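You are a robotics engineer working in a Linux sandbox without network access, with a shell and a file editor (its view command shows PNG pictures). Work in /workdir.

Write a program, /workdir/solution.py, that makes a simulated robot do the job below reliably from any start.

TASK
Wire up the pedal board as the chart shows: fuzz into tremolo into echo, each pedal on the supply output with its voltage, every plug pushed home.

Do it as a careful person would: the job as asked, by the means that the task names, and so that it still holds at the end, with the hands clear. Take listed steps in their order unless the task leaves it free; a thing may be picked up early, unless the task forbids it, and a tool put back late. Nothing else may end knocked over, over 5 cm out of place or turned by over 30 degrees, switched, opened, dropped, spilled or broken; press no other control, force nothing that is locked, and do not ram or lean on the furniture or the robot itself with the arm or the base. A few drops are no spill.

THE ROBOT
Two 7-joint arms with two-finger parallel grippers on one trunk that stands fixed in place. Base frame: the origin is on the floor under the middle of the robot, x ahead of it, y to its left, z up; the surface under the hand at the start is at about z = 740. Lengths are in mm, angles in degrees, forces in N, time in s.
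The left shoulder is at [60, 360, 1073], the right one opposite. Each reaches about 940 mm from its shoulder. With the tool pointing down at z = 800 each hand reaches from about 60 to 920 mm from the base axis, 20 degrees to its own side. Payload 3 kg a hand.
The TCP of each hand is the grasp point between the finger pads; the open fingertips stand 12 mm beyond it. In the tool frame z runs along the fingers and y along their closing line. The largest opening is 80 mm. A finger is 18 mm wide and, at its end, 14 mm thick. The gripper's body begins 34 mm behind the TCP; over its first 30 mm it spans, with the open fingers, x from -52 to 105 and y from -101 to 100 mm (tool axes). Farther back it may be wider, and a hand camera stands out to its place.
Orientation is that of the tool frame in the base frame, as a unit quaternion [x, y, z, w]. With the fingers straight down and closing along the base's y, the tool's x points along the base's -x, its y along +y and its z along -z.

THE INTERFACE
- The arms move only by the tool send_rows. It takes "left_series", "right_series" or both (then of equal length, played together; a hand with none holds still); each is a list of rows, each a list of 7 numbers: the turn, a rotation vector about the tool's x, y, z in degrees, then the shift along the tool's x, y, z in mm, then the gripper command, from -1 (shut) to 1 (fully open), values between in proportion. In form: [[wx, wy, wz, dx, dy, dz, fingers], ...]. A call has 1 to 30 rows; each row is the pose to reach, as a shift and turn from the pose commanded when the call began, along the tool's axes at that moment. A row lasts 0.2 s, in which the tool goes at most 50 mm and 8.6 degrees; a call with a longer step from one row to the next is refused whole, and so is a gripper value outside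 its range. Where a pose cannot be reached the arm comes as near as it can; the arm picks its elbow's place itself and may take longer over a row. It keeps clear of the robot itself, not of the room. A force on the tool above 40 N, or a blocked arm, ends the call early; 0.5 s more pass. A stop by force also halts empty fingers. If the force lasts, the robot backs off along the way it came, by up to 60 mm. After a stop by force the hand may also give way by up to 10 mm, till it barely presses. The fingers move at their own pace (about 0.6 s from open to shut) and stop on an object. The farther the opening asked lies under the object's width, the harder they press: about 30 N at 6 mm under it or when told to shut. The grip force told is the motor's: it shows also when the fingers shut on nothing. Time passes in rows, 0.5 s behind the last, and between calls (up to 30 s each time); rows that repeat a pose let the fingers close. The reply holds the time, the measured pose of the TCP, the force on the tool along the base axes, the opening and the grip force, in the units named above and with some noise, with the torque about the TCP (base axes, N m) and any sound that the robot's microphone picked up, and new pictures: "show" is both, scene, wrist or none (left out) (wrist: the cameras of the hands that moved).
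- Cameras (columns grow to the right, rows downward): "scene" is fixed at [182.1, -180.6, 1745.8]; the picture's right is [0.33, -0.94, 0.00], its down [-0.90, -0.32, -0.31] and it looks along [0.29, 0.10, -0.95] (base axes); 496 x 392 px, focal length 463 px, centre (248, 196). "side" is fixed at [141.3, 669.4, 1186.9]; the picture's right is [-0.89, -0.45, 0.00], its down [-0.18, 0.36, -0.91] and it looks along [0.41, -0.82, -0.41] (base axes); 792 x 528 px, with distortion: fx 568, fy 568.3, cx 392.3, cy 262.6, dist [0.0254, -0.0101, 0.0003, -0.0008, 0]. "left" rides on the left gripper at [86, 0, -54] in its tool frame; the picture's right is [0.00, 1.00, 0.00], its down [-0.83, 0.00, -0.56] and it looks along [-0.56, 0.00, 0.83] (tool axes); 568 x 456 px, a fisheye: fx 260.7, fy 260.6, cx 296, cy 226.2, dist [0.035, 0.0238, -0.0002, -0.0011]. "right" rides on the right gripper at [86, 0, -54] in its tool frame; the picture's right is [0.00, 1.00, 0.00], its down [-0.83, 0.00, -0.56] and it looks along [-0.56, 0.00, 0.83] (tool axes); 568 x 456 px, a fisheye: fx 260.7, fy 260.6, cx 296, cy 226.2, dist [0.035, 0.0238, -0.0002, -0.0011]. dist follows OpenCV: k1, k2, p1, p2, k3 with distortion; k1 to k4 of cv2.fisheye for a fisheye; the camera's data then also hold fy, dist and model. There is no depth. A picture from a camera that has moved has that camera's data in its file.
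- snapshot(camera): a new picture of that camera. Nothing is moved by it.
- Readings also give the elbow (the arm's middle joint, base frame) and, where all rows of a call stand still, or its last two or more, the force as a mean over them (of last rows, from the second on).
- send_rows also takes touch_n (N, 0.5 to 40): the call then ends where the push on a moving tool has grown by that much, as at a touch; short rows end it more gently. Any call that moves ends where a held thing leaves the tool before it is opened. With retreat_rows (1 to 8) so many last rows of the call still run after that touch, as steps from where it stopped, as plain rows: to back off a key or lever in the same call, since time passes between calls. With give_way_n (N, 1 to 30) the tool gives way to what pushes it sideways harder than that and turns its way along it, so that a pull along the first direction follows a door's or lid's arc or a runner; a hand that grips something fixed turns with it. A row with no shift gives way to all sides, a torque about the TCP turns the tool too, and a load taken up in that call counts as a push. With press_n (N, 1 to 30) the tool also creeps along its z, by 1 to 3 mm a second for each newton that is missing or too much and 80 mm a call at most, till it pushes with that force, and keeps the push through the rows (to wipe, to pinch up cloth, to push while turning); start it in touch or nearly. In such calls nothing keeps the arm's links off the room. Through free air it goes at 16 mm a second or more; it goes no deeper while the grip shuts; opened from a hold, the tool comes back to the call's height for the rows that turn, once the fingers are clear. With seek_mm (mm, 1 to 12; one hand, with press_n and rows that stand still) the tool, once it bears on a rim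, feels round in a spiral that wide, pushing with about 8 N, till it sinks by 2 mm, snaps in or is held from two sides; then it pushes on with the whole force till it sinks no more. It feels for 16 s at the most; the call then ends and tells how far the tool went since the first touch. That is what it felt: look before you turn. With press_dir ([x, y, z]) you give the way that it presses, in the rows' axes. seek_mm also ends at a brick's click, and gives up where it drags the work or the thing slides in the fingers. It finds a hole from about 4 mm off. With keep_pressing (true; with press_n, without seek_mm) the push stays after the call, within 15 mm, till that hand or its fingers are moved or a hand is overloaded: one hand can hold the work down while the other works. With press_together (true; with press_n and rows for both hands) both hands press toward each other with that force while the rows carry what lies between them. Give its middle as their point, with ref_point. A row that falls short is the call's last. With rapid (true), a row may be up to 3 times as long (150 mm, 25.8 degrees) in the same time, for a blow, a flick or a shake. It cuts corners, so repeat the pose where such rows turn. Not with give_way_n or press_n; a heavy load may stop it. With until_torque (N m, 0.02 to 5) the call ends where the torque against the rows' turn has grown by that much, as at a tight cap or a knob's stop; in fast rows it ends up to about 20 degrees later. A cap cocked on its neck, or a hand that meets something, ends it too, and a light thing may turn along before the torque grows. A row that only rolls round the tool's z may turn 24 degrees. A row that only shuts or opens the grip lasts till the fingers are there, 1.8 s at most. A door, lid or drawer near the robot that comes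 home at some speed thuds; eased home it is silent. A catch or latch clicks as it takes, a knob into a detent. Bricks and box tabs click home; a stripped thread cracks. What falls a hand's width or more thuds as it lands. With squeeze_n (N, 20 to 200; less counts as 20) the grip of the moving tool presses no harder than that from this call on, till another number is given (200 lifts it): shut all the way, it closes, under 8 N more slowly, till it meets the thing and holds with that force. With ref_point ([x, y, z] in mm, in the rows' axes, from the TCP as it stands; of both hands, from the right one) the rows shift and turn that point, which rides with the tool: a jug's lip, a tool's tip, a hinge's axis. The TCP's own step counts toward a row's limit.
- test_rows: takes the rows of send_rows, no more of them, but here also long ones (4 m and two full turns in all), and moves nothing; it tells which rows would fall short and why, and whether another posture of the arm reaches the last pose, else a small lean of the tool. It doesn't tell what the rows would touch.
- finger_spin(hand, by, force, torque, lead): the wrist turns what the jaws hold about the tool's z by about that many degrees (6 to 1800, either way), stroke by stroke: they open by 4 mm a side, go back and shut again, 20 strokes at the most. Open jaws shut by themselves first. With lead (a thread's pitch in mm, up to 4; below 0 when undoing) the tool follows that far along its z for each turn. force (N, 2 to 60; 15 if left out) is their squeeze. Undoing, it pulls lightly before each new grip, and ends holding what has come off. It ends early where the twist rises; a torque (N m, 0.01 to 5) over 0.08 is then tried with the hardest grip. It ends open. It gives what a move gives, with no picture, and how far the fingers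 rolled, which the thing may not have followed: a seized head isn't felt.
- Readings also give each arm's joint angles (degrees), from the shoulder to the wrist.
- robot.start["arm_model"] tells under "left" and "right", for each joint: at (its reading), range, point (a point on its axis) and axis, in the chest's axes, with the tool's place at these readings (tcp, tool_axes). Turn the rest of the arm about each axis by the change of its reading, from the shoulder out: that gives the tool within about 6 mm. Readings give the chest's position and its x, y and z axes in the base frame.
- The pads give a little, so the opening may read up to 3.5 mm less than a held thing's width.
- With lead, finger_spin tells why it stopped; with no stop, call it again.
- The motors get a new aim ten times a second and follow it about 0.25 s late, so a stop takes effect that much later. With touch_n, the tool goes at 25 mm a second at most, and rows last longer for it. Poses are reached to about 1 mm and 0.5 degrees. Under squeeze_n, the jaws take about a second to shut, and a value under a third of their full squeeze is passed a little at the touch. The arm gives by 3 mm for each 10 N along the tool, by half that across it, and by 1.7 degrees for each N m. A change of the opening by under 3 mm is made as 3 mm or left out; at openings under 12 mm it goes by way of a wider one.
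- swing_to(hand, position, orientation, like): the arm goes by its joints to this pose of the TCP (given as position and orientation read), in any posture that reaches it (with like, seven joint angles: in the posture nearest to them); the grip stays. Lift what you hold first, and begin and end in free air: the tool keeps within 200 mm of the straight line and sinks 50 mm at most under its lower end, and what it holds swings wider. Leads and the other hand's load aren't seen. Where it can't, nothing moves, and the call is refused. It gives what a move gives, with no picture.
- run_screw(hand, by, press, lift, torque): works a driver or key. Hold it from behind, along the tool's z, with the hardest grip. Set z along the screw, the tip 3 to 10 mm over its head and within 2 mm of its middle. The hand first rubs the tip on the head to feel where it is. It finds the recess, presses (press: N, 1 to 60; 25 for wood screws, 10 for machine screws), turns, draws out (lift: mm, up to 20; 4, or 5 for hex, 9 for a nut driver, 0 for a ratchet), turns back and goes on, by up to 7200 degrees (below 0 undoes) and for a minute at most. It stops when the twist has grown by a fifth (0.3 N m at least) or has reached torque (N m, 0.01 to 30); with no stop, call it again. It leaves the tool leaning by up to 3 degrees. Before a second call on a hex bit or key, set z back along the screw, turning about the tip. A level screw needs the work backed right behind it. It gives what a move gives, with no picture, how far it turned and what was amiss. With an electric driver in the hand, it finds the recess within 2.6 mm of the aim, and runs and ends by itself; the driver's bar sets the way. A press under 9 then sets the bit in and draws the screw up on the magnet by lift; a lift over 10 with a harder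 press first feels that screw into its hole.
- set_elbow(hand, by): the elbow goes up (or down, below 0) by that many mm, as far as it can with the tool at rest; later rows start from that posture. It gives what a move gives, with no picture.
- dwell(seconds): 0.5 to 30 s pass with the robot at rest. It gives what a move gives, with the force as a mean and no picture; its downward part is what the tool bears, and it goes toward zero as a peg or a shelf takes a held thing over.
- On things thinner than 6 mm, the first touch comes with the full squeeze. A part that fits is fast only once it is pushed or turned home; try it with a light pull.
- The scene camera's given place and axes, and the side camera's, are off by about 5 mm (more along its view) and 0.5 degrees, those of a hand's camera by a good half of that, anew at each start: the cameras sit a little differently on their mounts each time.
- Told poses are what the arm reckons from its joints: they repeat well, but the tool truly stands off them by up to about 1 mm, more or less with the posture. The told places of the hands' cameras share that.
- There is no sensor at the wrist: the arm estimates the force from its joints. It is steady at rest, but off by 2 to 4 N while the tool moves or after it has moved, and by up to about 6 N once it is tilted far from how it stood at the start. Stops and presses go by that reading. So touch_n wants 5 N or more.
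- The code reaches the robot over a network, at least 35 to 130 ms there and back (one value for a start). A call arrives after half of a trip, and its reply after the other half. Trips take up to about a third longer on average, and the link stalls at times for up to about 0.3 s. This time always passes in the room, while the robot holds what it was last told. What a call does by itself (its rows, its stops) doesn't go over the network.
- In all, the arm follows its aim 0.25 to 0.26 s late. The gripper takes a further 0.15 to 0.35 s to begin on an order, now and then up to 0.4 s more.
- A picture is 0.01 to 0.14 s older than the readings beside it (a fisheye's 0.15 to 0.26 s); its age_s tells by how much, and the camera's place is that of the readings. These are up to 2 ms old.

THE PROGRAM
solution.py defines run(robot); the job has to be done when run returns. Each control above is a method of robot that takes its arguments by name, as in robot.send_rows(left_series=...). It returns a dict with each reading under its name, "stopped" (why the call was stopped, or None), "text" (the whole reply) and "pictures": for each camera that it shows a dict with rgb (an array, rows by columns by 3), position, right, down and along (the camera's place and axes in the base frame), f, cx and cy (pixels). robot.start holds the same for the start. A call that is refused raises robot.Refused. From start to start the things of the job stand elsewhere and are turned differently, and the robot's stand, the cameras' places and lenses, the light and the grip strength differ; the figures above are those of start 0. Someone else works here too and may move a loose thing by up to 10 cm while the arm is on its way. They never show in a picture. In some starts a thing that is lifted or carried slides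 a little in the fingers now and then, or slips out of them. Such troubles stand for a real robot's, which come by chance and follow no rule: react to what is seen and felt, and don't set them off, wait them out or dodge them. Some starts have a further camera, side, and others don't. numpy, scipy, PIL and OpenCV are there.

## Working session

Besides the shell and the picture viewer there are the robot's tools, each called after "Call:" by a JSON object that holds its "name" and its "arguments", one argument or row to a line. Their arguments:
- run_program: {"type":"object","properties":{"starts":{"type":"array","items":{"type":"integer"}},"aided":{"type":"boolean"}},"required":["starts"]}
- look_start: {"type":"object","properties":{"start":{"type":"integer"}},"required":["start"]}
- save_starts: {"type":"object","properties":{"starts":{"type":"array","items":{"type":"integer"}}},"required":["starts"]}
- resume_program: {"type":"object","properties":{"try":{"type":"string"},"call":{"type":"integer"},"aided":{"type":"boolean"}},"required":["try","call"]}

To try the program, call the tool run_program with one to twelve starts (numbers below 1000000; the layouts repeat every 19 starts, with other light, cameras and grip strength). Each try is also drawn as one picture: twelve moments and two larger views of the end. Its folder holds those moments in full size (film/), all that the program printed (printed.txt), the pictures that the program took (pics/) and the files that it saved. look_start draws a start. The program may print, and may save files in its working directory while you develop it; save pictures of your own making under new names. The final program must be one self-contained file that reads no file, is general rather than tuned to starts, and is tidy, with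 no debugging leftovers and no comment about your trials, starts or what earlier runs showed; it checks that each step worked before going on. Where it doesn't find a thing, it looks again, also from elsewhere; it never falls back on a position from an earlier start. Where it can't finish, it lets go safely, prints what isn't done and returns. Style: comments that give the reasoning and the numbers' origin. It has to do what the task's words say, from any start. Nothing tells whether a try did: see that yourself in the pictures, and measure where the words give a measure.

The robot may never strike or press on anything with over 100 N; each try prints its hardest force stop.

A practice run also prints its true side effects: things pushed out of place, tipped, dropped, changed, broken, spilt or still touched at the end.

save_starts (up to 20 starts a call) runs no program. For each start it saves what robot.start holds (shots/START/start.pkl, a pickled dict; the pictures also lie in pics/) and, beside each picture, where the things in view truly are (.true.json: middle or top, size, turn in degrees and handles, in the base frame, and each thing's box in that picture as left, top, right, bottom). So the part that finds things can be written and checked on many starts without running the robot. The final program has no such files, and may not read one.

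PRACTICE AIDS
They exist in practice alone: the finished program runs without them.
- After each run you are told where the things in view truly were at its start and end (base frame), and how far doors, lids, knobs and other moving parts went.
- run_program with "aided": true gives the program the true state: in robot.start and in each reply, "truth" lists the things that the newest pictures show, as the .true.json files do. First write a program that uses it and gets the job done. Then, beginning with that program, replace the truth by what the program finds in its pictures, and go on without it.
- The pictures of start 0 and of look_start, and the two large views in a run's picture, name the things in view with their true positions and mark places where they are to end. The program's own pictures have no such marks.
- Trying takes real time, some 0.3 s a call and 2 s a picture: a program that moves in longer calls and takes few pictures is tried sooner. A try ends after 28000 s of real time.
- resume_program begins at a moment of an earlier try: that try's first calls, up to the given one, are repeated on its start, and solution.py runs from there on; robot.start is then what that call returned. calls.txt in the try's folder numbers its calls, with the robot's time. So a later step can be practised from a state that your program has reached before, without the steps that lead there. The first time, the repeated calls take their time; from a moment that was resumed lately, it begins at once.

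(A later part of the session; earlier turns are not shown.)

```bash
cd /workdir && cat dev/p3_plan.py
```

```text
@dataclass(eq=False)
class Lead:
    kind: Kind
    ends: list              # the plugs that are not in a jack, as last known; None if never seen
    jacks: tuple = ()       # its two jacks, once a plug is in one of them


def identify(leads, found, scene, board, plugged):
    """Share the plugs found out among the loose ends of the leads of one kind: a list for each
    lead, with None for an end that is not seen. Most plugs lie where they lay before; where
    both ends of a lead are loose and either has moved, the cord between them has to be there."""
    slots = [(lead, end) for lead in leads for end in lead.ends]
    found = found[:len(slots) + 1]
    options = found + [None] * max(1, len(slots) - len(found))
    traces = {}

    def single(lead, end, plug):
        if plug is None:
            return 70.0
        cost = 20.0 * max(0.0, 1.0 - plug.score)
        if end is not None:
            shift = plug.distance(end)
            cost += 2.0 * min(shift, 8.0) + 0.08 * shift + 0.03 * abs(wrapped(plug.heading - end.heading))
        for jack in plugged.intersection(lead.jacks):
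            span = np.linalg.norm(plug.point(-PLUG_TAIL) - board.jack(jack))
            cost += max(0.0, span - lead.kind.cord_lengths[1] - PLUG_TAIL)
        return cost

    def paired(lead, one, other):
        if one is None or other is None:
            return 25.0
        if None not in lead.ends and max(one.distance(lead.ends[0]), other.distance(lead.ends[1])) < 8.0:
            return 0.0
        for plug in (one, other):
            if plug not in traces:
                traces[plug] = dict(zip(found, scene.follow(plug, found)))
        # A lead that nobody has touched is folded in two, with its plugs side by side.
        folded = 0.3 * min(one.distance(other), 150.0) if None in lead.ends else 0.0
        return min(traces[one][other], 70.0) / 2 + min(traces[other][one], 70.0) / 2 + folded

    singles = np.array([[single(*slot, plug) for plug in options] for slot in slots])
    choices = np.array(list(itertools.permutations(range(len(options)), len(slots))))
    bounds = singles[np.arange(len(slots)), choices].sum(1)
    least, best = np.inf, None
    for index in bounds.argsort():
        if bounds[index] >= least:
            break
        chosen = iter(options[i] for i in choices[index])
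        shares = [[next(chosen) for _ in lead.ends] for lead in leads]
        cost = bounds[index] + sum(paired(lead, *share) for lead, share in zip(leads, shares) if len(share) == 2)
        if cost < least:
            least, best = cost, shares
    dbg('  identify', leads[0].kind.name, len(found), 'of', len(slots), 'cost', round(least), 'traces', len(traces))
    return best


# ---------------------------------------------------------------------------------------------
# Planning
# ---------------------------------------------------------------------------------------------
PLUG_IN, LAY_ASIDE, SWEEP = "plug in", "lay aside", "sweep"
GRIP_AT = -15.0     # along the handle: the fingers then end 5 mm short of the jack
SKIM = 1.7          # of the fingertips over the table; they still reach well under a plug's axis
PLAY = 3.0          # between an open finger and the plug


@dataclass
class Move:
    """Something to do to a plug. The pose is the hand's once it is down at the table."""
    cost: float
    purpose: str
    position: np.ndarray
    heading: float
    lean: float
    opening: float = 0.0
    along: float = GRIP_AT      # where the fingers take the plug
    push: np.ndarray = None     # the way of a sweep
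    arm: Arm = None


def skimming(point, heading, lean, table):
    """The TCP with the fingertips just over the table and their middle line through `point`."""
    tilt = np.radians(lean)
    height = FINGERTIP * np.cos(tilt) + FINGER_HALF_WIDTH * abs(np.sin(tilt)) + SKIM
    return point + (table + height - point[2]) * (UP - np.tan(tilt) * unit(heading))


class Planner:
    """Finds the best next move that brings one plug toward one jack. The hand's body is 200 mm
    wide and lower than the pedals when the fingers are at the table, so a plug that lies along
    the board can't be taken square: it is taken aslant and laid aside, or swept out first."""

    def __init__(self, job, plug, jack):
        self.job, self.plug, self.jack = job, plug, jack
        self.board, self.table = job.board, job.board.origin[2]
        self.others = [other for other in job.lying if other.distance(plug) > 4.0]
        self.solids = np.array(board_parts(job.plugged))
        self.solids[:, 2, 0] = -100.0       # the hand comes from above, so it can't get under any

    def clutter(self, points, cell):
        """What lies under points of `cell` mm2 each, as mm2 of red cord; summed along the last
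        axis. Black cord is hardly thicker than the fingers skim, and a plug is a real obstacle."""
        seen = self.job.scene.at(points)
        amount = (1.0 * (seen[..., RED] > 0.5) + 0.5 * (seen[..., BLACK] > 0.5)
                  + 0.15 * (1.0 - seen[..., :HIDDEN].sum(-1)).clip(0.0))
        amount *= ~self.plug.covers(points, 2.0, tail=PLUG_TAIL + 8.0)
        for other in self.others:
            amount += 8.0 * other.covers(points, 0.5)
        return cell * amount.sum(-1)

    def footprint(self, point, heading, opening):
        """The clutter under the fingers, and that between them."""
        along, across = lattice((-9.5, 9.5), (0.0, 1.0), step=(1.5, 0.1)).T[..., None]
        line, sideways = point + along * unit(heading), unit(heading + 90.0)
        under = sum(self.clutter(line + side * (opening / 2 - 0.5 + 15.0 * across) * sideways, 1.85) for side in (1.0, -1.0))
        return under, self.clutter(line + (across - 0.5) * opening * sideways, 0.12 * opening)

    def clear(self, position, heading, lean, opening):
        """Whether the hand keeps clear of the board and of the plugs in it: by 3.5 mm, and by
        1.5 mm with the fingertips, which a small turn of the hand hardly moves."""
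        parts = np.concatenate([lattice(*part, step=7.0) for part in hand_parts(opening)])
        points = np.stack(self.board.coordinates(parts @ tool_axes(heading, lean).T + position), -1)
        near = (points[:, 0] > -PLUG_TAIL - 5.0) & (points[:, 2] < KNOB_TOP + 5.0)
        outside = np.maximum(self.solids[..., 0] - points[near, None], points[near, None] - self.solids[..., 1])
        return np.all(np.linalg.norm(outside.clip(0.0), axis=2).T > np.where(parts[near, 2] > -8.0, 1.5, 3.5))

    def takes_square(self, plug, spare=0.0):
        """Whether the board leaves room for a plain grip on a plug, with so many mm to spare."""
        point = plug.point(GRIP_AT) + spare * unit(self.board.heading)
        return self.clear(skimming(point, plug.heading, 0.0, self.table), plug.heading, 0.0, 24.0)

    def inserts(self, arm, lean):
        """Whether the arm gets to the jack with a plug that it took at this lean."""
        return arm.reaches(self.board.jack(self.jack) - 15.0 * unit(self.board.heading), self.board.heading, lean)

    def grips(self):
        plug, kind = self.plug, self.plug.kind
        along, across = lattice((2.0, kind.pin + 2.0), (-6.0, 6.0), step=2.0).T
        at_pin = self.clutter(plug.point(along, across), 3.6)
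        # Each as (along, slant, shift sideways, extra opening, cost). Past a slant of 45 degrees
        # the pads' edges would miss the plug. The wide ones take it along with its neighbour.
        places = [(GRIP_AT, slant, 0.0, 0.0, abs(slant) / 30.0) for slant in (15, -15, 30, -30, 45, -45)]
        places += [(along, 0, shift, 0.0, cost + abs(shift) / 6.0) for shift in (0.0, 1.8, -1.8)
                   for along, cost in ((GRIP_AT, 0.0), (-9.0, 0.3), (-22.0, 0.3), (kind.pin / 2, 1.0),
                                       (kind.pin - 1.0, 2.5), (-34.0, 2.0))]
        places += [(GRIP_AT, 0, side * extra / 2, extra, extra / 8.0) for extra in (6.0, 13.0, 22.0) for side in (1, -1)]
        for along, slant, shift, extra, cost in places:
            radius = PIN_RADIUS if along > 10.0 else kind.radius
            width = (2 * radius + 2 * FINGER_HALF_WIDTH * np.sin(np.radians(abs(slant)))) / np.cos(np.radians(slant))
            opening, point = width + 2 * PLAY + extra, plug.point(along, shift)
            under, between = self.footprint(point, plug.heading + slant, opening)
            for turn, lean in itertools.product((0.0, 180.0), (0.0, 10.0, 20.0, -10.0)):
                heading = plug.heading + slant + turn
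                move = Move(cost + under / 30.0 + abs(lean) / 25.0, PLUG_IN,
                            skimming(point, heading, lean, self.table), heading, lean, opening, along)
                if along == GRIP_AT and abs(slant) <= 15 and turn == 0.0 and 0.0 <= lean <= 10.0:
                    yield replace(move, cost=move.cost + (under / 3 + between + at_pin) / 15.0)
                yield replace(move, cost=move.cost + 3.0 + min(between / 25.0, 6.0), purpose=LAY_ASIDE)

    def sweeps(self):
        """The shut fingers come down beside the plug and push it to where it can be taken. That
        sweeps its neighbours along with it, so it is a last resort unless the board is in the way."""
        plug, kind = self.plug, self.plug.kind
        base = 12.0 if self.takes_square(plug) else 3.3
        for side, slant in itertools.product((90.0, -90.0), (0.0, 15.0, -15.0, 35.0, -35.0)):
            way = plug.heading + side + slant
            for length in np.arange(30.0, 141.0, 10.0):
                swept = replace(plug, shoulder=plug.shoulder + length * unit(way))
                if self.takes_square(swept, spare=12.0):
                    break
            else:
                continue
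            if self.job.edge.coordinates(swept.shoulder)[0] < 70.0:
                continue
            along, across = lattice((-PLUG_TAIL, kind.pin), (kind.radius, length + 25.0), step=3.0).T
            in_the_way = self.clutter(plug.point(along) + across[:, None] * unit(way), 9.0)
            # Each as (along, the plug's radius there, cost): by its tail it is dragged, not pushed.
            for along, radius, cost in ((-13.0, kind.radius, 0.0), (-26.0, kind.radius, 0.7), (-42.0, 3.0, 2.0),
                                        (kind.pin / 2 + 10.0, PIN_RADIUS, 2.5)):
                for play in (4.0, 1.0):
                    gap = ((radius + play + FINGER_THICKNESS * np.sin(np.radians(abs(slant))))
                           / np.cos(np.radians(slant)) + FINGER_HALF_WIDTH)
                    point = plug.point(along) - gap * unit(way)
                    total = (base + cost + length / 100.0 + abs(slant) / 60.0 + (4.0 - play) / 8.0
                             + self.footprint(point, way, 0.0)[0] / 40.0 + min(in_the_way / 400.0, 4.0))
                    for turn, lean in ((180.0, 0.0), (180.0, 10.0), (180.0, 20.0), (0.0, 0.0), (0.0, -10.0), (0.0, -20.0)):
                        yield Move(total + abs(lean) / 50.0, SWEEP, skimming(point, way + turn, lean, self.table),
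                                   way + turn, lean, along=along, push=(length + play) * unit(way))

    def best(self, arms):
        """The cheapest move that one of the arms can make, or None. Moves like those that have
        not led anywhere cost more, and so does the arm that would first have to come out."""
        moves = []
        for move in itertools.chain(self.grips(), self.sweeps()):
            for earlier in self.job.tried:
                apart = np.linalg.norm(earlier.position - move.position)
                if earlier.purpose == move.purpose and apart < 50.0:
                    move.cost += 3.0 if apart < 5.0 and abs(wrapped(earlier.heading - move.heading)) < 10.0 else 0.8
            moves += [replace(move, arm=arm, cost=move.cost + 0.6 * (arm is not self.job.arm)) for arm in arms]
        for move in sorted(moves, key=lambda move: move.cost):
            poses = [(position, move.heading, move.lean)
                     for position in [move.position] + ([move.position + move.push] if move.purpose == SWEEP else [])]
            if (move.arm.roughly_reaches(move.position, move.heading, slack=1.0)
                    and all(self.clear(*pose, move.opening) and move.arm.reaches(*pose) for pose in poses)
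                    and (move.purpose != PLUG_IN or self.inserts(move.arm, move.lean))):
                return move
        return None

    def resting_place(self, move, anchor):
        """Where to lay down the plug that `move` has taken: on bare table, and so that an arm
        that reaches the jack can take it square. Gives the hand's pose and the plug."""
        plug, arm, job = self.plug, move.arm, self.job
        turn = 180.0 * (abs(wrapped(move.heading - plug.heading)) > 90.0)
        takers = [other for other in job.arms if self.inserts(other, 0.0) or self.inserts(other, 10.0)] or job.arms
        spots = lattice((-240.0, -100.0), (-480.0, 320.0), (0.0, 330.0), step=np.array([20.0, 20.0, 30.0]))
        points, headings = self.board.point(*spots.T[:2], plug.kind.radius), self.board.heading + spots[:, 2]
        shoulders = points - GRIP_AT * unit(headings)
        tails = shoulders - PLUG_TAIL * unit(headings)
        good = (arm.roughly_reaches(points, headings + turn)
                & np.any([other.roughly_reaches(points, headings) for other in takers], axis=0)
                & (np.minimum(job.edge.coordinates(points)[0], job.edge.coordinates(tails)[0]) > 60.0))
        if anchor is not None:
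            good &= np.linalg.norm(tails - anchor, axis=1) < 340.0
        points, headings, shoulders = points[good], headings[good], shoulders[good]
        along, across = lattice((-PLUG_TAIL - 10.0, plug.kind.pin + 8.0), (-30.0, 30.0), step=3.0).T[..., None]
        around = shoulders[:, None] + along * unit(headings)[:, None] + across * unit(headings + 90.0)[:, None]
        turns = np.array([abs(arm.wrist_heading(point, heading + turn) - arm.heading)
                          for point, heading in zip(points, headings)])
        shifts = shoulders - plug.shoulder
        # A plug that is moved tail first piles up its cord beside it.
        costs = (self.clutter(around, 9.0) / 150.0 + np.linalg.norm(shifts, axis=1) / 100.0 + turns / 90.0
                 + np.maximum(-shifts @ unit(plug.heading) - 20.0, 0.0) / 80.0)
        for index in costs.argsort():
            laid = Plug(plug.kind, shoulders[index], headings[index])
            heading = laid.heading + turn
            position = skimming(laid.point(move.along), heading, move.lean, self.table)
            # Once let go, the cord turns the plug back by some 20 degrees.
            if (all(self.takes_square(replace(laid, heading=laid.heading + back), spare=12.0) for back in (20.0, -20.0))
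                    and self.clear(position, heading, move.lean, 30.0) and arm.reaches(position, heading, move.lean)):
                return position, heading, laid
        return move.position, move.heading, plug
```

```bash
cd /workdir && cat dev/p4_job.py; cat dev/devlog.py dev/devjob.py dev/v.sh dev/build.sh
```

```text
# ---------------------------------------------------------------------------------------------
# The job
# ---------------------------------------------------------------------------------------------
# What the chart shows, each lead with its right-hand jack first. Short leads come before the
# long ones that will lie over them.
CONNECTIONS = [(PATCH, ("tremolo IN", "fuzz OUT")), (POWER, ("fuzz 9 V", "supply 9 V")),
               (PATCH, ("tremolo OUT", "echo IN")), (POWER, ("tremolo 18 V", "supply 18 V")),
               (POWER, ("echo 12 V", "supply 12 V"))]
KINDS = {jack: kind for kind, jacks in CONNECTIONS for jack in jacks}

# Poses of the hand for looking: a, b, height, heading from the board's, lean.
CALIBRATION_POSES = [(-90, 0, 130, 0, 10), (-70, 110, 110, 0, 0), (-90, 130, 120, -35, 10), (-120, 0, 105, 0, 25),
                     (-40, 0, 150, 0, -10), (-70, -110, 110, 0, 0), (-90, -130, 120, 35, 10)]
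BOARD_POSES = [(-100, 0, 125, 0, 10), (-70, 70, 115, 0, 5), (-70, -70, 115, 0, 5)]
# At a lean of -25 the camera looks about straight down, with the hand out of its way.
SURVEY_POSES = [(-60, 170, 190, 0, -25), (-60, -110, 190, 0, -25), (-60, -400, 190, 0, -25)]
FURTHER_POSES = [(60, -400, 190, 0, -25), (-130, -250, 150, 0, -20), (-130, 30, 150, 0, -20), (-30, 300, 150, 0, -15)]
CARRY = 112.0       # height of the TCP with a plug


class Job:
    def __init__(self, robot):
        readings = dict(robot.start)
        self.arms = [Arm(robot, readings, side) for side in ("left", "right")]
        self.arm = self.arms[0]     # the one that is out over the table; the other is parked
        self.board = self.edge = self.scene = None
        self.leads = [Lead(kind, [None, None]) for kind, _ in CONNECTIONS]
        self.plugged = set()        # jacks with a plug in them
        self.unsure = []            # one entry for each push on a jack's plug that brought no snap
        self.lying = []             # the loose plugs that the last survey saw
        self.tried = []             # the moves made since a plug last went in
        self.robot = robot  #D

    def use(self, arm):
        if arm is not self.arm:
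            self.arm.park()
            self.arm = arm

    # ---- Looking ----------------------------------------------------------------------------
    def look(self, a, b, height, turn, lean, arms=None):
        """A picture from a pose in board coordinates, or from as near to it as an arm gets."""
        position, heading = self.board.point(a, b, height), self.board.heading + turn
        for shift in (0.0, -25.0, 25.0, -50.0, 50.0, -100.0, 100.0, -150.0):
            for arm in arms or sorted(self.arms, key=lambda arm: arm is not self.arm):
                nearer = position + shift * unit(heading_of(position - arm.shoulder))
                if arm.reaches(nearer, heading, lean):
                    self.use(arm)
                    return arm.look(nearer, heading, lean)
        raise Trouble("no arm reaches a place to look from")

    def refit(self, views, rough=None):
        """Bring the board's pose up to date, and give the jacks whose rings were seen."""
        rough = rough or self.board
        rough = Board(np.r_[rough.origin[:2], self.arm.table], rough.heading)
        board, _, seen = fit_board([view.picture for view in views], rough, self.arm.mount)
        if seen:
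            self.board = board
        self.note()  #D
        return seen

    def find_board(self):
        """From high up by the pedals' colours, then from near by the rings of the jacks."""
        self.robot.tag = 'overview'  #D
        for x, y in ((450.0, 0.0), (400.0, 150.0), (400.0, -150.0), (520.0, 0.0)):
            rough = board_by_colour(self.arm.look(np.array([x, y, TABLE_Z + 260.0]), 0.0))
            if rough is not None:
                self.board = rough
                self.board = board_by_rings(self.look(*CALIBRATION_POSES[0], arms=[self.arm]), rough)
                return
        raise Trouble("the pedal board is not to be seen")

    def calibrate(self, arm):
        """The told camera pose is some 3 mm off, a jack's hole 7 mm wide. The rings, seen from
        several sides, tell how the camera sits. They must still be free for that."""
        self.robot.tag = 'cal'  #D
        views = [self.look(*pose, arms=[arm]) for pose in CALIBRATION_POSES]
        board, mount, seen = fit_board([view.picture for view in views], self.board, arm.mount, calibrate=True)
        if len(seen) < len(JACKS) - 2:
            raise Trouble("the jacks are not where the board was")
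        self.board, arm.mount, arm.table = board, mount, board.origin[2]
        self.note(); dbg(arm.side, 'calibrated', board.origin, round(board.heading, 1), np.round(mount, 2) * 10, len(seen))

    def check_board(self):
        """Make sure that the board is where it was, and find it again if it is not."""
        free = set(JACKS) - self.plugged
        for again in (False, True):
            if again:
                dbg('  BOARD LOST')
                self.find_board()
            self.robot.tag = 'board'  #D
            for pose in BOARD_POSES:
                view = self.look(*pose)
                seen = self.refit([view])
                if len(seen & free) >= 0.7 * len(free):
                    for jack in seen & self.plugged:
                        self.came_out(jack)
                    return view
                dbg('  board: few rings', len(seen), 'of', len(free))
        raise Trouble("too few of the jacks are to be seen")

    def came_out(self, jack):
        """Take note that a jack has lost its plug."""
        dbg('  CAME OUT', jack)
        self.plugged.discard(jack)
        self.unsure = [other for other in self.unsure if other != jack]
        lead = next(lead for lead in self.leads if jack in lead.jacks)
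        lead.ends.append(Plug(lead.kind, self.board.point(-40.0, JACKS[jack][0]), self.board.heading))
        if len(lead.ends) == 2:
            lead.jacks = ()

    def survey(self, thorough):
        """Map the table anew and find the leads' loose plugs in the map."""
        self.arm.opening = 80.0
        views = [self.check_board()]
        self.robot.tag = 'survey'  #D
        for poses in (SURVEY_POSES, FURTHER_POSES):
            for pose in poses:
                views.append(self.look(*pose))
                self.note()  #D
            self.edge = self.edge or table_edge(views[1:], self.board)
            self.scene = Scene()
            for view in views:
                self.scene.add(view, self.board, self.plugged, self.edge)
            found = {kind: self.scene.plugs(kind, self.board.origin[2]) for kind in (PATCH, POWER)}
            if not thorough and all(sum(plug.score > 0.7 for plug in found[kind])
                                    >= sum(len(lead.ends) for lead in self.leads if lead.kind is kind) for kind in found):
                break
        self.lying = []
        for kind in found:
            leads = [lead for lead in self.leads if lead.kind is kind and lead.ends]
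            if any(None in lead.ends for lead in leads):    # pairs made with a plug missing may be wrong
                for lead in leads:
                    lead.ends = lead.ends if lead.jacks else [None, None]
            if leads:
                for lead, share in zip(leads, identify(leads, found[kind], self.scene, self.board, self.plugged)):
                    lead.ends = [plug or end for plug, end in zip(share, lead.ends)]
                    self.lying += [plug for plug in share if plug]
        self.report(found)  #D

    def look_closely(self, lead, plug, move):
        """The plug as seen from just above, right before the hand comes down."""
        self.use(move.arm)
        arm = self.arm
        above = np.r_[move.position[:2], arm.table + HOVER]
        arm.travel(above, move.heading, move.lean)
        arm.raise_elbow()
        self.robot.tag = 'close'  #D
        view = arm.look(above, move.heading, move.lean)
        self.scene.add(view, self.board, self.plugged, self.edge)
        self.note()  #D
        near = [other for other in self.scene.plugs(plug.kind, arm.table, least=0.35)
                if other.distance(plug) < 10.0 and abs(wrapped(other.heading - plug.heading)) < 30.0]
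        if not near:
            raise Trouble(f"the {plug.kind.name} plug is no longer where it lay")
        # Seen at a slant, the rim of the handle's front stands out beyond the shoulder.
        sight = near[0].shoulder - view.position
        seen = replace(near[0], shoulder=near[0].point(-plug.kind.radius * abs(sight @ unit(near[0].heading) / sight[2])))
        self.lying[self.lying.index(plug)] = lead.ends[lead.ends.index(plug)] = seen
        return seen

    # ---- Choosing ---------------------------------------------------------------------------
    def jacks_for(self, lead):
        """The two jacks that a lead is to join, or none if it has to wait. Only one lead of a
        kind is half done at a time, so that its loose plug can be told from the others."""
        if lead.jacks or any(other.kind is lead.kind and other.jacks and other.ends for other in self.leads):
            return lead.jacks
        return next(jacks for kind, jacks in CONNECTIONS if kind is lead.kind and not self.plugged & set(jacks))

    def reluctance(self, lead, plug, jack, jacks):
        """What speaks against taking this plug to this jack now, on the scale of a move's cost."""
        cost = 2.0 * CONNECTIONS.index((lead.kind, jacks))
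        cost += 10.0 * any(other.kind is lead.kind and None in other.ends for other in self.leads)
        # A plug in a jack, with its hanging cord, would shut in any other that lies before it.
        for other in self.lying:
            a, b, _ = self.board.coordinates(other.point(GRIP_AT))
            cost += 12.0 * (other is not plug and a > -105.0 and abs(b - JACKS[jack][0]) < 75.0)
        if lead.jacks:
            return cost - 2.0
        mate = lead.ends[1 - lead.ends.index(plug)] or plug
        # The leads nearest the board go first, as a lead is dragged over those between. The cord
        # stays uncrossed if the right one of its plugs goes to the right jack, and goes first.
        a, b, _ = self.board.coordinates((plug.shoulder + mate.shoulder) / 2)
        is_right = (mate.shoulder - plug.shoulder) @ unit(plug.heading + 90.0) >= 0.0
        return (cost + (max(-a, 0.0) + 3.0 * max(abs(b) - PLATE[3], 0.0)) / 40.0
                + 1.5 * (is_right != (jack == jacks[0])) + 2.0 * (jack != jacks[0]))

    def choose(self):
        """The easiest of all loose plugs, with its lead, its jacks and the move for it."""
        options = [(self.reluctance(lead, plug, jack, jacks), lead, plug, jack, jacks)
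                   for lead in self.leads if lead.ends for jacks in [self.jacks_for(lead)]
                   for plug in lead.ends if plug in self.lying for jack in jacks if jack not in self.plugged]
        least, best = np.inf, None
        for bias, lead, plug, jack, jacks in sorted(options, key=lambda option: option[0]):
            move = Planner(self, plug, jack).best(self.arms) if bias < least else None
            if move: dbg('    option', plug.kind.name, self.ab(plug), jack, round(bias, 1), move.purpose, round(move.cost, 1))
            if move and bias + move.cost < least:
                least, best = bias + move.cost, (lead, plug, jack, jacks, move)
        if best is None:
            raise Trouble("no loose plug is in sight and within reach")
        return best

    # ---- Acting -----------------------------------------------------------------------------
    def lower(self, position, heading, lean):
        """Come down from above, feeling for anything in the way. Gives how far short it ends."""
        arm = self.arm
        arm.travel(np.r_[position[:2], arm.table + HOVER], heading, lean, pace=25.0)
        if not arm.move(position + 12.0 * UP, pace=15.0, touch_n=10.0)["stopped"]:
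            if arm.move(position, pace=2.0, touch_n=7.0)["stopped"]:
                arm.move(arm.position + UP)
        return arm.position[2] - position[2]

    def sweep(self, plug, move):
        arm = self.arm
        arm.fingers(0.0)
        if self.lower(move.position, move.heading, move.lean) > 5.5:
            raise Trouble("the fingers came down on something")
        start = arm.position
        arm.move(start + move.push, pace=5.0, touch_n=12.0)
        swept = replace(plug, shoulder=plug.shoulder + (arm.position - start) * [1.0, 1.0, 0.0])
        arm.move(arm.position - 5.0 * unit(heading_of(move.push)) + 5.0 * UP)
        arm.rise()
        return swept

    def grasp(self, plug, move):
        """Take the plug. Gives the TCP's height above its axis if it is held square and alone."""
        arm = self.arm
        arm.opening = move.opening
        short = self.lower(move.position, move.heading, move.lean)
        if short > 5.5:
            raise Trouble("the fingers came down on something")
        arm.fingers(0.0)
        width = arm.reading("opening")
        dbg('    grasp short', round(short, 1), 'width', width, 'force', arm.reading('wrist_force'), self.inhand(plug))
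        if width < 2.0:
            raise Trouble(f"the fingers missed the {plug.kind.name} plug")
        # The pads give by about 1.4 mm on a handle.
        return arm.position[2] - plug.shoulder[2] if abs(width + 1.4 - 2 * plug.kind.radius) < 1.2 else None

    def carry(self, position, heading, lean):
        self.arm.rise(CARRY)
        if self.arm.holding():
            self.arm.travel(position, heading, lean, pace=22.0)
        if not self.arm.holding():
            raise Trouble("the plug slipped out of the fingers")

    def lay_aside(self, planner, move, lead):
        arm = self.arm
        anchor = next((self.board.jack(jack) - PLUG_TAIL * unit(self.board.heading)
                       for jack in self.plugged.intersection(lead.jacks)), None)
        position, heading, laid = planner.resting_place(move, anchor)
        dbg('    lay at', self.ab(laid))
        self.carry(np.r_[position[:2], arm.table + HOVER], heading, move.lean)
        # If more than the plug is in the grip, a short fall lets the cords draw them apart.
        bunch = arm.reading("opening") > 2 * laid.kind.radius
        self.lower(position + (20.0 if bunch else 1.0) * UP, heading, move.lean)
        arm.fingers(max(arm.reading("opening"), 2 * laid.kind.radius) + 8.0)
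        arm.rise()
        return laid

    def plug_in(self, plug, move, jack, above_axis):
        """Carry the plug to its jack and push it in. False if it is still in the hand, outside."""
        arm, kind, b = self.arm, plug.kind, JACKS[jack][0]
        ahead = -move.along - above_axis * np.tan(np.radians(move.lean))    # the shoulder, of the TCP
        # The cord is drawn along well before the board, and the plug comes to the jack from there.
        waypoint = self.board.point(-150.0, b, CARRY)
        if arm.reaches(waypoint, self.board.heading, move.lean):
            self.carry(waypoint, self.board.heading, move.lean)
        self.robot.tag = 'jack'  #D
        # The hand hides what is straight before it, so it looks from the side.
        for side in (-np.sign(b), np.sign(b)):
            if jack in self.refit([self.look(-65.0, b + 55.0 * side, CARRY, 0.0, move.lean, arms=[arm])]):
                break
        else:
            dbg('    jack not seen'); return False
        way = unit(self.board.heading)
        home = self.board.jack(jack) + (SEAT - ahead) * way + (above_axis + 0.5) * UP
        before = home - (kind.pin + 7.0) * way
        self.carry(np.r_[(before - 8.0 * way)[:2], arm.table + HOVER], self.board.heading, move.lean)
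        arm.move(before - 8.0 * way, pace=12.0, touch_n=10.0)
        self.robot.tag = 'pre'  #D
        arm.go(before, self.board.heading, move.lean, pace=4.0, rest=1)
        arm.call('snapshot', camera=arm.side); dbg('    pre', self.inhand(plug), arm.reading('opening'), arm.reading('wrist_force'), arm.reading('joint angles'))
        # 9 N slide the pin in as far as the jack's spring.
        reply = arm.rows([(arm.position, arm.axes)] * 3, press_n=9.0, seek_mm=5.0, press_dir=(arm.axes.T @ way).tolist())
        depth = kind.pin + (arm.position - home) @ way
        dbg('    seek depth', round(depth, 1), 'off', np.array(self.board.coordinates(arm.position)) - self.board.coordinates(home), (reply['stopped'] or '')[31:75], reply.get('heard', ''))
        if depth < 2.5:
            arm.move(before - 8.0 * way, pace=8.0)
            return False
        if "snap" not in str(reply.get("heard")) and not self.push_home((home - arm.position) @ way):
            self.unsure.append(jack)
        arm.fingers(2 * kind.radius + 7.0)
        arm.rise()
        return True

    def push_home(self, gap):
        """Push the held plug past the jack's spring; True if it snaps. The spring takes about as
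        much force as slides the board, 20 N, so it is a short stroke rather than a steady push.
        The arm gives by 1.5 mm under the plug's friction, so the stroke goes a little over."""
        arm, way = self.arm, unit(self.board.heading)
        start = arm.position
        for length in (max(gap, 0.0) + 2.5, 2.5, 2.5):
            reply = arm.move(arm.position + length * way, rest=2)
            force, snapped = -arm.reading("wrist_force") @ way, "snap" in str(reply.get("heard"))
            dbg('      push', round((arm.position - start) @ way - gap, 1), 'F', round(force, 1), reply.get('heard', ''), (reply['stopped'] or '')[:60])
            if snapped or reply["stopped"] or force > 16.0:
                break
        arm.move(arm.position - 0.25 * np.clip(force, 0.0, 24.0) * way)     # so that it lets go unloaded
        return snapped

    def inspect(self, jack):
        """The plug in a jack and its gap to home, or None, from right above."""
        self.robot.tag = 'in'  #D
        for aside in (0.0, 40.0):       # a cord that lies across may spoil one view
            b = JACKS[jack][0] - np.sign(JACKS[jack][0]) * aside
            found = plug_in_jack(self.look(5.0, b, 110.0, 0.0, -20.0), self.board, jack, KINDS[jack])
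            self.note(); dbg('    INSPECT', jack, found and (round(found[1], 1), round(found[0].score, 2)), self.seated(jack))
            if found and found[1] < 3.5:
                break
        return found

    def push_again(self, jack):
        """A plug that was held askew jams in its jack. Let go, it has lined up with the hole, so
        take it anew and push."""
        self.check_board()
        if jack not in self.plugged:
            return
        found = self.inspect(jack)
        if found is None:
            self.came_out(jack)
            return
        plug, gap = found
        if gap < 1.5 and self.unsure.count(jack) > 1:       # it is home, though no snap was heard
            self.unsure = [other for other in self.unsure if other != jack]
            return
        self.unsure.append(jack)
        position = plug.point(GRIP_AT) + 7.0 * UP
        arm, lean = next(((arm, lean) for lean in (0.0, 10.0) for arm in sorted(self.arms, key=lambda arm: arm is not self.arm)
                          if arm.reaches(position, plug.heading, lean)), (self.arm, 0.0))
        self.use(arm)
        arm.opening = 2 * plug.kind.radius + 8.0
        if self.lower(position, plug.heading, lean) > 3.0:
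            raise Trouble("the fingers came down on something")
        arm.fingers(0.0)
        dbg('    again', jack, arm.reading('opening'), self.inhand(plug))
        if not arm.holding():
            self.came_out(jack)
        elif self.push_home(gap):
            self.unsure = [other for other in self.unsure if other != jack]
        arm.fingers(2 * plug.kind.radius + 7.0)
        arm.rise()

    def step(self, thorough):
        """Look at the table, and make one move with one plug."""
        self.survey(thorough)
        lead, plug, jack, jacks, move = self.choose()
        try:
            plug = self.look_closely(lead, plug, move)
            planner = Planner(self, plug, jack)
            planned = planner.best([self.arm])
            if planned is None:
                raise Trouble("the hand can't get at the plug")
            move = planned
        finally:
            self.tried.append(move)
        index = lead.ends.index(plug)
        dbg('  MOVE', round(self.arm.readings['clock']), self.arm.side, move.purpose, plug.kind.name, self.ab(plug), '->', jack, 'cost', round(move.cost, 1), 'along', move.along, 'slant', round(wrapped(move.heading - plug.heading)), 'lean', move.lean, 'open', round(move.opening), move.push if move.push is not None else '')
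        if move.purpose == SWEEP:
            lead.ends[index] = self.sweep(plug, move)
            return
        above_axis = self.grasp(plug, move)
        if move.purpose == PLUG_IN and above_axis is not None and self.plug_in(plug, move, jack, above_axis):
            self.plugged.add(jack)
            lead.jacks = jacks
            del lead.ends[index]
            self.tried.clear()
        else:
            lead.ends[index] = self.lay_aside(planner, move, lead)

    def check_all(self):
        """Look at every plug once more, as a later cord may have tugged at it."""
        self.arm.opening = 80.0
        self.check_board()
        for jack in sorted(self.plugged, key=lambda jack: JACKS[jack][0]):
            found = self.inspect(jack)
            if (found is None or found[1] >= 3.5) and jack not in self.unsure:
                self.unsure.append(jack)

    def let_go(self):
        """Put down whatever the hand holds, right below it but clear of the board, and rise."""
        arm = self.arm
        if self.arm.holding():
            a, b, _ = self.board.coordinates(arm.position)
            if arm.position[2] > arm.table + 25.0:
                arm.move(arm.position - 40.0 * unit(self.board.heading), pace=10.0)
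                arm.rise()
                arm.move(self.board.point(min(a, -130.0), b, HOVER), pace=22.0)
                arm.move(skimming(arm.position, arm.heading, 0.0, arm.table + 2.0), lean=0.0, pace=10.0, touch_n=7.0)
            arm.fingers(arm.reading("opening") + 9.0)
        arm.rise()

    def run(self):
        self.arms[1].park()
        self.find_board()
        for arm in self.arms:
            self.calibrate(arm)
        thorough, troubles, checks = True, 0, 0
        for _ in range(50):
            to_push = [jack for jack in self.unsure if self.unsure.count(jack) < 5]
            try:
                if to_push:
                    self.push_again(to_push[0])
                elif any(lead.ends for lead in self.leads):
                    self.step(thorough)
                    thorough = False
                elif checks < 1:
                    checks += 1
                    self.check_all()
                else:
                    break
            except Trouble as trouble:
                print(trouble)
                dbg('  TROUBLE', trouble)
                self.let_go()
                thorough, troubles = True, troubles + 1
                if troubles > 6:
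                    break
        self.final()  #D
        self.arm.park()


def run(robot):
    robot = Logged(robot)  #D
    Job(robot).run()


# ---- development only ----
import pickle as _pickle, time as _time, builtins as _b
_pf = open('out.txt', 'w')
def dbg(*a):
    _pf.write(' '.join(str(v) for v in a) + '\n'); _pf.flush()
np.set_printoptions(precision=1, suppress=True, linewidth=200)
class Logged:
    def __init__(s, robot):
        s._r = robot; s.start = robot.start; s.Refused = robot.Refused; s.n = 0; s.k = 0; s.e = 0; s.tag = ''; s.last = dict(robot.start); s.extra = {}
        s.f = open('log.pks', 'wb')
    def __getattr__(s, name):
        def f(**kw):
            r = getattr(s._r, name)(**kw)
            if name != 'test_rows':
                s.n += 1
                s.last.update(r)
                if r.get('pictures'):
                    _pickle.dump((s.tag, s.n, {k: v for k, v in s.last.items() if k != 'arm_model'}, dict(s.extra)), s.f); s.f.flush(); s.k += len(r["pictures"]); s.e += 1
                if r.get('stopped') or r.get('heard'): dbg('      call', s.n, name, 't', r['clock'], r.get('heard', ''), '|', (r.get('stopped') or '')[:130])
            return r
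        return f

def _truth(self): return [t for t in self.robot.last.get('truth', []) if 'plug' in t['name']]
def _note(self):
    self.robot.extra[self.arm.side] = (self.board.origin, self.board.heading, self.arm.mount); self.robot.extra['plugged'] = set(self.plugged)
def _ab(self, p):
    if p is None: return '-'
    a, b, _ = self.board.coordinates(p.shoulder); return '(%d,%d,%d)' % (a, b, wrapped(p.heading - self.board.heading))
def _report(self, found):
    dbg('SURVEY', round(self.arm.readings['clock']), 'pic', self.robot.e, 'board', self.board.origin[:2], round(self.board.heading, 1), ' | '.join(l.kind.name[1] + ' ' + ' '.join(self.ab(e) + ('' if e in self.lying else '?') + ('' if e is None or e.score > .7 else '%.2f' % e.score) for e in l.ends) for l in self.leads if l.ends), 'extra', [self.ab(p) for k in found for p in found[k] if p not in self.lying])
    im = render(self.scene, self.lying); cv2.imwrite('scene%03d.jpg' % self.robot.e, im[..., ::-1])
def render(sc, plugs):
    w = np.argwhere(sc.detail > 0); lo, hi = w.min(0), w.max(0); l = sc.layers[lo[0]:hi[0], lo[1]:hi[1]]
    im = np.ascontiguousarray(np.clip(l[...,RED,None]*[255,40,40]+l[...,METAL,None]*[60,200,255]*(1-l[...,BLACK,None])+l[...,BARE,None]*[230,220,190]+l[...,HIDDEN,None]*[90,90,130]+np.clip(1-l.sum(2),0,1)[...,None]*[60,120,60],0,255).astype(np.uint8))
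    P = lambda p: (int(round(p[1]-sc.CORNER[1]-lo[1])), int(round(p[0]-sc.CORNER[0]-lo[0])))
    for p in plugs: cv2.line(im, P(p.point(-p.kind.handle)), P(p.point(0)), (0,255,0), 1); cv2.circle(im, P(p.point(0)), 3, (0,160,0), 1)
    return im[::-1, ::-1]
def _inhand(self, plug):
    T = _truth(self); arm = self.arm
    if not T: return ''
    t = min(T, key=lambda u: np.linalg.norm(np.array(u['centre']) - arm.position))
    return '%s yaw %d tilt %s' % (arm.axes.T @ (np.array(t['centre']) - arm.position), wrapped(2 * (t['yaw'] - 90 - arm.heading)) / 2, t['tilt'])
def _seated(self, jack):
    T = _truth(self)
    if not T: return ''
    t = min(T, key=lambda u: np.linalg.norm(np.array(u['centre']) - self.board.jack(jack)))
    return np.array(self.board.coordinates(t['centre'])) - [-3.4 if 'red' in t['name'] else -13.8, JACKS[jack][0], 40]
def _final(self):
    print('plugged', len(self.plugged), 'unsure', self.unsure, 'clock', round(self.arm.readings['clock']), 'pics', self.robot.k)
Job.note, Job.ab, Job.report, Job.inhand, Job.seated, Job.final = _note, _ab, _report, _inhand, _seated, _final
grep -v -E "option|identify|^      call.*(sank|snap)|elbow|  ->|calibrated" /workdir/runs/$1/out.txt | sed -e 's/it sank and bears again, or is held from two/sank/; s/array//g' | cut -c1-${2:-190}
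cd /workdir/dev; cat p1_base.py p2_see.py p3_plan.py p4_job.py devlog.py devjob.py > ../solution.py; python3 -m py_compile ../solution.py
```

```bash
cd /workdir && sh dev/build.sh && ls runs | tail -8
```

```text
010_start8
010_start9
011_start0
011_start1
011_start2
011_start3
011_start4
011_start5
```

Call:
{"name": "run_program", "arguments": {
  "starts": [0,1,6,9,10,13],
  "aided": true
}}

```text
start 0: the program ran to its end; ended at 964 s after 376 calls; force stops 0; side effects: none; picture: runs/012_start0/film.png
truly, at the start (base frame, mm): red patch lead middle [476.0, 98.0, 743.0]; red patch plug middle [442.0, 233.0, 746.0], turned -175.0 degrees; red patch plug middle [482.0, 237.0, 746.0], turned -175.0 degrees; red patch lead middle [364.0, 89.0, 744.0]; red patch plug middle [332.0, 224.0, 746.0], turned -176.0 degrees; red patch plug middle [373.0, 226.0, 747.0], turned 180.0 degrees; black power lead middle [540.0, -428.0, 742.0]; black power plug middle [402.0, -443.0, 745.0], turned -96.0 degrees; black power plug middle [406.0, -403.0, 745.0], turned -96.0 degrees; black power lead middle [462.0, -304.0, 742.0]; black power plug middle [347.0, -363.0, 745.0], turned -74.0 degrees; black power plug middle [336.0, -325.0, 745.0], turned -74.0 degrees; black power lead middle [481.0, -11.0, 744.0]; black power plug middle [459.0, 125.0, 745.0], turned 177.0 degrees; black power plug middle [508.0, 126.0, 745.0], turned 177.0 degrees; pedal board middle [612.0, -6.0, 780.0], turned -86.0 degrees
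truly, at the end (base frame, mm): red patch lead middle [495.0, -100.0, 755.0]; red patch plug middle [555.0, -139.0, 780.0], turned 94.0 degrees; red patch plug middle [551.0, -91.0, 780.0], turned -86.0 degrees; red patch lead middle [442.0, -48.0, 762.0]; red patch plug middle [538.0, 80.0, 780.0], turned 93.0 degrees; red patch plug middle [559.0, -201.0, 780.0], turned 94.0 degrees; black power lead middle [438.0, 34.0, 773.0]; black power plug middle [523.0, 158.0, 781.0], turned -94.0 degrees; black power plug middle [531.0, 48.0, 780.0], turned 93.0 degrees; black power lead middle [451.0, -36.0, 770.0]; black power plug middle [525.0, 126.0, 780.0], turned 102.0 degrees; black power plug middle [547.0, -171.0, 780.0], turned 94.0 degrees; black power lead middle [487.0, 14.0, 755.0]; black power plug middle [539.0, -61.0, 780.0], turned 93.0 degrees; black power plug middle [521.0, 190.0, 780.0], turned 94.0 degrees
the power plug is no longer where it lay
plugged 10 unsure [] clock 958 pics 134

start 1: the program ran to its end; ended at 1058 s after 397 calls; force stops 0; side effects: none; picture: runs/012_start1/film.png
truly, at the start (base frame, mm): red patch lead middle [524.0, -144.0, 744.0]; red patch plug middle [500.0, -7.0, 746.0], turned -180.0 degrees; red patch plug middle [541.0, -7.0, 747.0], turned 176.0 degrees; red patch lead middle [428.0, -109.0, 744.0]; red patch plug middle [426.0, 30.0, 746.0], turned 171.0 degrees; red patch plug middle [468.0, 24.0, 747.0], turned 167.0 degrees; black power lead middle [632.0, -567.0, 743.0]; black power plug middle [496.0, -594.0, 745.0], turned -91.0 degrees; black power plug middle [497.0, -555.0, 745.0], turned -87.0 degrees; black power lead middle [568.0, -550.0, 743.0]; black power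 plug middle [448.0, -501.0, 745.0], turned -123.0 degrees; black power plug middle [470.0, -468.0, 745.0], turned -123.0 degrees; black power lead middle [647.0, -176.0, 742.0]; black power plug middle [577.0, -57.0, 745.0], turned -158.0 degrees; black power plug middle [614.0, -42.0, 745.0], turned -158.0 degrees; pedal board middle [732.0, -139.0, 780.0], turned -96.0 degrees
truly, at the end (base frame, mm): red patch lead middle [524.0, -202.0, 767.0]; red patch plug middle [657.0, -212.0, 780.0], turned -96.0 degrees; red patch plug middle [652.0, -260.0, 780.0], turned 83.0 degrees; red patch lead middle [546.0, -171.0, 762.0]; red patch plug middle [676.0, -41.0, 780.0], turned 84.0 degrees; red patch plug middle [644.0, -321.0, 780.0], turned 83.0 degrees; black power lead middle [520.0, -244.0, 762.0]; black power plug middle [486.0, -370.0, 745.0], turned 167.0 degrees; black power plug middle [469.0, -369.0, 745.0], turned 153.0 degrees; black power lead middle [558.0, -152.0, 777.0]; black power plug middle [670.0, 7.0, 780.0], turned 83.0 degrees; black power plug middle [639.0, -289.0, 780.0], turned 88.0 degrees; black power lead middle [572.0, -52.0, 754.0]; black power plug middle [651.0, -180.0, 780.0], turned 84.0 degrees; black power plug middle [678.0, 70.0, 780.0], turned 80.0 degrees
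the fingers came down on something
the fingers came down on something
the fingers came down on something
the fingers came down on something
the fingers came down on something
the fingers came down on something
the fingers came down on something
plugged 8 unsure [] clock 1054 pics 152

start 6: the program ran to its end; ended at 1186 s after 408 calls; force stops 1, the hardest at 40 N; side effects: none; picture: runs/012_start6/film.png
truly, at the start (base frame, mm): red patch lead middle [402.0, 67.0, 746.0]; red patch plug middle [451.0, 196.0, 746.0], turned 148.0 degrees; red patch plug middle [485.0, 176.0, 746.0], turned 148.0 degrees; red patch lead middle [437.0, 21.0, 747.0]; red patch plug middle [337.0, 116.0, 746.0], turned -145.0 degrees; red patch plug middle [368.0, 141.0, 746.0], turned -146.0 degrees; black power lead middle [509.0, -373.0, 743.0]; black power plug middle [411.0, -471.0, 745.0], turned -54.0 degrees; black power plug middle [388.0, -439.0, 745.0], turned -54.0 degrees; black power lead middle [569.0, -332.0, 744.0]; black power plug middle [449.0, -378.0, 745.0], turned -76.0 degrees; black power plug middle [441.0, -339.0, 745.0], turned -79.0 degrees; black power lead middle [506.0, -134.0, 742.0]; black power plug middle [464.0, -3.0, 745.0], turned -168.0 degrees; black power plug middle [503.0, 5.0, 745.0], turned -168.0 degrees; wiring chart middle [846.0, 48.0, 873.0], turned -95.0 degrees
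truly, at the end (base frame, mm): red patch lead middle [449.0, -59.0, 761.0]; red patch plug middle [541.0, -131.0, 780.0], turned 87.0 degrees; red patch plug middle [544.0, -84.0, 780.0], turned 88.0 degrees; red patch lead middle [488.0, -38.0, 769.0]; red patch plug middle [550.0, 88.0, 780.0], turned 88.0 degrees; red patch plug middle [540.0, -193.0, 780.0], turned 88.0 degrees; black power lead middle [509.0, -373.0, 743.0]; black power plug middle [411.0, -471.0, 745.0], turned -54.0 degrees; black power plug middle [388.0, -439.0, 745.0], turned -54.0 degrees; black power lead middle [569.0, -332.0, 744.0]; black power plug middle [449.0, -378.0, 745.0], turned -76.0 degrees; black power plug middle [441.0, -339.0, 745.0], turned -79.0 degrees; black power lead middle [475.0, 69.0, 752.0]; black power plug middle [544.0, 200.0, 780.0], turned 88.0 degrees; black power plug middle [543.0, 33.0, 745.0], turned 161.0 degrees
no loose plug is in sight and within reach
no loose plug is in sight and within reach
no loose plug is in sight and within reach
no loose plug is in sight and within reach
no loose plug is in sight and within reach
no loose plug is in sight and within reach
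no loose plug is in sight and within reach
plugged 5 unsure [] clock 1176 pics 175

start 9: the program ran to its end; ended at 870 s after 363 calls; force stops 0; side effects: none; picture: runs/012_start9/film.png
truly, at the start (base frame, mm): red patch lead middle [523.0, -135.0, 747.0]; red patch plug middle [520.0, 1.0, 747.0], turned 168.0 degrees; red patch plug middle [560.0, 0.0, 746.0], turned 170.0 degrees; red patch lead middle [513.0, -18.0, 743.0]; red patch plug middle [467.0, 113.0, 746.0], turned -169.0 degrees; red patch plug middle [506.0, 121.0, 746.0], turned -169.0 degrees; black power lead middle [664.0, -536.0, 742.0]; black power plug middle [530.0, -572.0, 745.0], turned -87.0 degrees; black power plug middle [528.0, -532.0, 745.0], turned -87.0 degrees; black power lead middle [630.0, -431.0, 743.0]; black power plug middle [512.0, -484.0, 745.0], turned -76.0 degrees; black power plug middle [502.0, -445.0, 745.0], turned -77.0 degrees; black power lead middle [541.0, -228.0, 743.0]; black power plug middle [521.0, -90.0, 746.0], turned -169.0 degrees; black power plug middle [560.0, -92.0, 745.0], turned 178.0 degrees; pedal board middle [708.0, -160.0, 780.0], turned -86.0 degrees
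truly, at the end (base frame, mm): red patch lead middle [529.0, -283.0, 768.0]; red patch plug middle [662.0, -246.0, 780.0], turned -84.0 degrees; red patch plug middle [667.0, -294.0, 780.0], turned 95.0 degrees; red patch lead middle [556.0, -216.0, 774.0]; red patch plug middle [642.0, -75.0, 780.0], turned -84.0 degrees; red patch plug middle [674.0, -355.0, 780.0], turned 97.0 degrees; black power lead middle [537.0, -119.0, 770.0]; black power plug middle [624.0, 2.0, 781.0], turned 98.0 degrees; black power plug middle [637.0, -107.0, 780.0], turned 95.0 degrees; black power lead middle [548.0, -195.0, 760.0]; black power plug middle [628.0, -30.0, 780.0], turned 95.0 degrees; black power plug middle [660.0, -326.0, 780.0], turned 99.0 degrees; black power lead middle [550.0, -140.0, 763.0]; black power plug middle [648.0, -216.0, 780.0], turned 95.0 degrees; black power plug middle [620.0, 34.0, 780.0], turned 96.0 degrees
plugged 10 unsure [] clock 865 pics 131

start 10: the program ran to its end; ended at 1218 s after 457 calls; force stops 0; side effects: none; picture: runs/012_start10/film.png
truly, at the start (base frame, mm): red patch lead middle [549.0, 112.0, 745.0]; red patch plug middle [536.0, 250.0, 746.0], turned 177.0 degrees; red patch plug middle [576.0, 247.0, 746.0], turned 179.0 degrees; red patch lead middle [483.0, -94.0, 744.0]; red patch plug middle [475.0, 45.0, 746.0], turned 173.0 degrees; red patch plug middle [515.0, 40.0, 749.0], turned 167.0 degrees; black power lead middle [586.0, -451.0, 742.0]; black power plug middle [447.0, -447.0, 745.0], turned -104.0 degrees; black power plug middle [456.0, -408.0, 745.0], turned -104.0 degrees; black power lead middle [709.0, -376.0, 742.0]; black power plug middle [586.0, -338.0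, 745.0], turned -118.0 degrees; black power plug middle [604.0, -303.0, 745.0], turned -118.0 degrees; black power lead middle [597.0, 58.0, 743.0]; black power plug middle [504.0, 169.0, 746.0], turned -140.0 degrees; black power plug middle [551.0, 183.0, 745.0], turned -149.0 degrees; pedal board middle [732.0, -18.0, 780.0], turned -81.0 degrees
truly, at the end (base frame, mm): red patch lead middle [591.0, -80.0, 771.0]; red patch plug middle [699.0, -217.0, 780.0], turned 99.0 degrees; red patch plug middle [653.0, 61.0, 780.0], turned -81.0 degrees; red patch lead middle [576.0, -96.0, 757.0]; red patch plug middle [689.0, -156.0, 780.0], turned 99.0 degrees; red patch plug middle [681.0, -109.0, 780.0], turned 100.0 degrees; black power lead middle [523.0, 39.0, 765.0]; black power plug middle [629.0, 137.0, 780.0], turned -82.0 degrees; black power plug middle [648.0, 29.0, 780.0], turned 101.0 degrees; black power lead middle [569.0, -58.0, 757.0]; black power plug middle [635.0, 105.0, 780.0], turned 99.0 degrees; black power plug middle [684.0, -188.0, 780.0], turned 97.0 degrees; black power lead middle [578.0, 5.0, 764.0]; black power plug middle [665.0, -80.0, 780.0], turned 98.0 degrees; black power plug middle [624.0, 167.0, 780.0], turned -77.0 degrees
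plugged 10 unsure [] clock 1213 pics 141

start 13: the program ran to its end; ended at 868 s after 346 calls; force stops 0; side effects: none; picture: runs/012_start13/film.png
truly, at the start (base frame, mm): red patch lead middle [486.0, -4.0, 744.0]; red patch plug middle [425.0, 119.0, 746.0], turned -163.0 degrees; red patch plug middle [462.0, 134.0, 746.0], turned -157.0 degrees; red patch lead middle [353.0, -97.0, 744.0]; red patch plug middle [333.0, 41.0, 746.0], turned 178.0 degrees; red patch plug middle [375.0, 40.0, 747.0], turned 175.0 degrees; black power lead middle [611.0, -524.0, 743.0]; black power plug middle [477.0, -504.0, 745.0], turned -101.0 degrees; black power plug middle [485.0, -465.0, 745.0], turned -101.0 degrees; black power lead middle [499.0, -454.0, 742.0]; black power plug middle [370.0, -462.0, 745.0], turned -97.0 degrees; black power plug middle [375.0, -423.0, 745.0], turned -97.0 degrees; black power lead middle [453.0, -120.0, 744.0]; black power plug middle [443.0, 20.0, 751.0], turned -17.0 degrees; black power plug middle [433.0, -3.0, 746.0], turned 24.0 degrees; pedal board middle [613.0, -107.0, 780.0], turned -94.0 degrees
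truly, at the end (base frame, mm): red patch lead middle [459.0, -148.0, 755.0]; red patch plug middle [539.0, -183.0, 780.0], turned -94.0 degrees; red patch plug middle [537.0, -231.0, 780.0], turned 86.0 degrees; red patch lead middle [427.0, -147.0, 762.0]; red patch plug middle [550.0, -12.0, 780.0], turned 86.0 degrees; red patch plug middle [532.0, -293.0, 780.0], turned 85.0 degrees; black power lead middle [468.0, -123.0, 773.0]; black power plug middle [544.0, 36.0, 781.0], turned 94.0 degrees; black power plug middle [525.0, -261.0, 780.0], turned 81.0 degrees; black power lead middle [438.0, -28.0, 769.0]; black power plug middle [547.0, 68.0, 781.0], turned -83.0 degrees; black power plug middle [539.0, -42.0, 780.0], turned -94.0 degrees; black power lead middle [461.0, -44.0, 756.0]; black power plug middle [532.0, -152.0, 780.0], turned 85.0 degrees; black power plug middle [549.0, 99.0, 780.0], turned 86.0 degrees
plugged 10 unsure [] clock 860 pics 130
```

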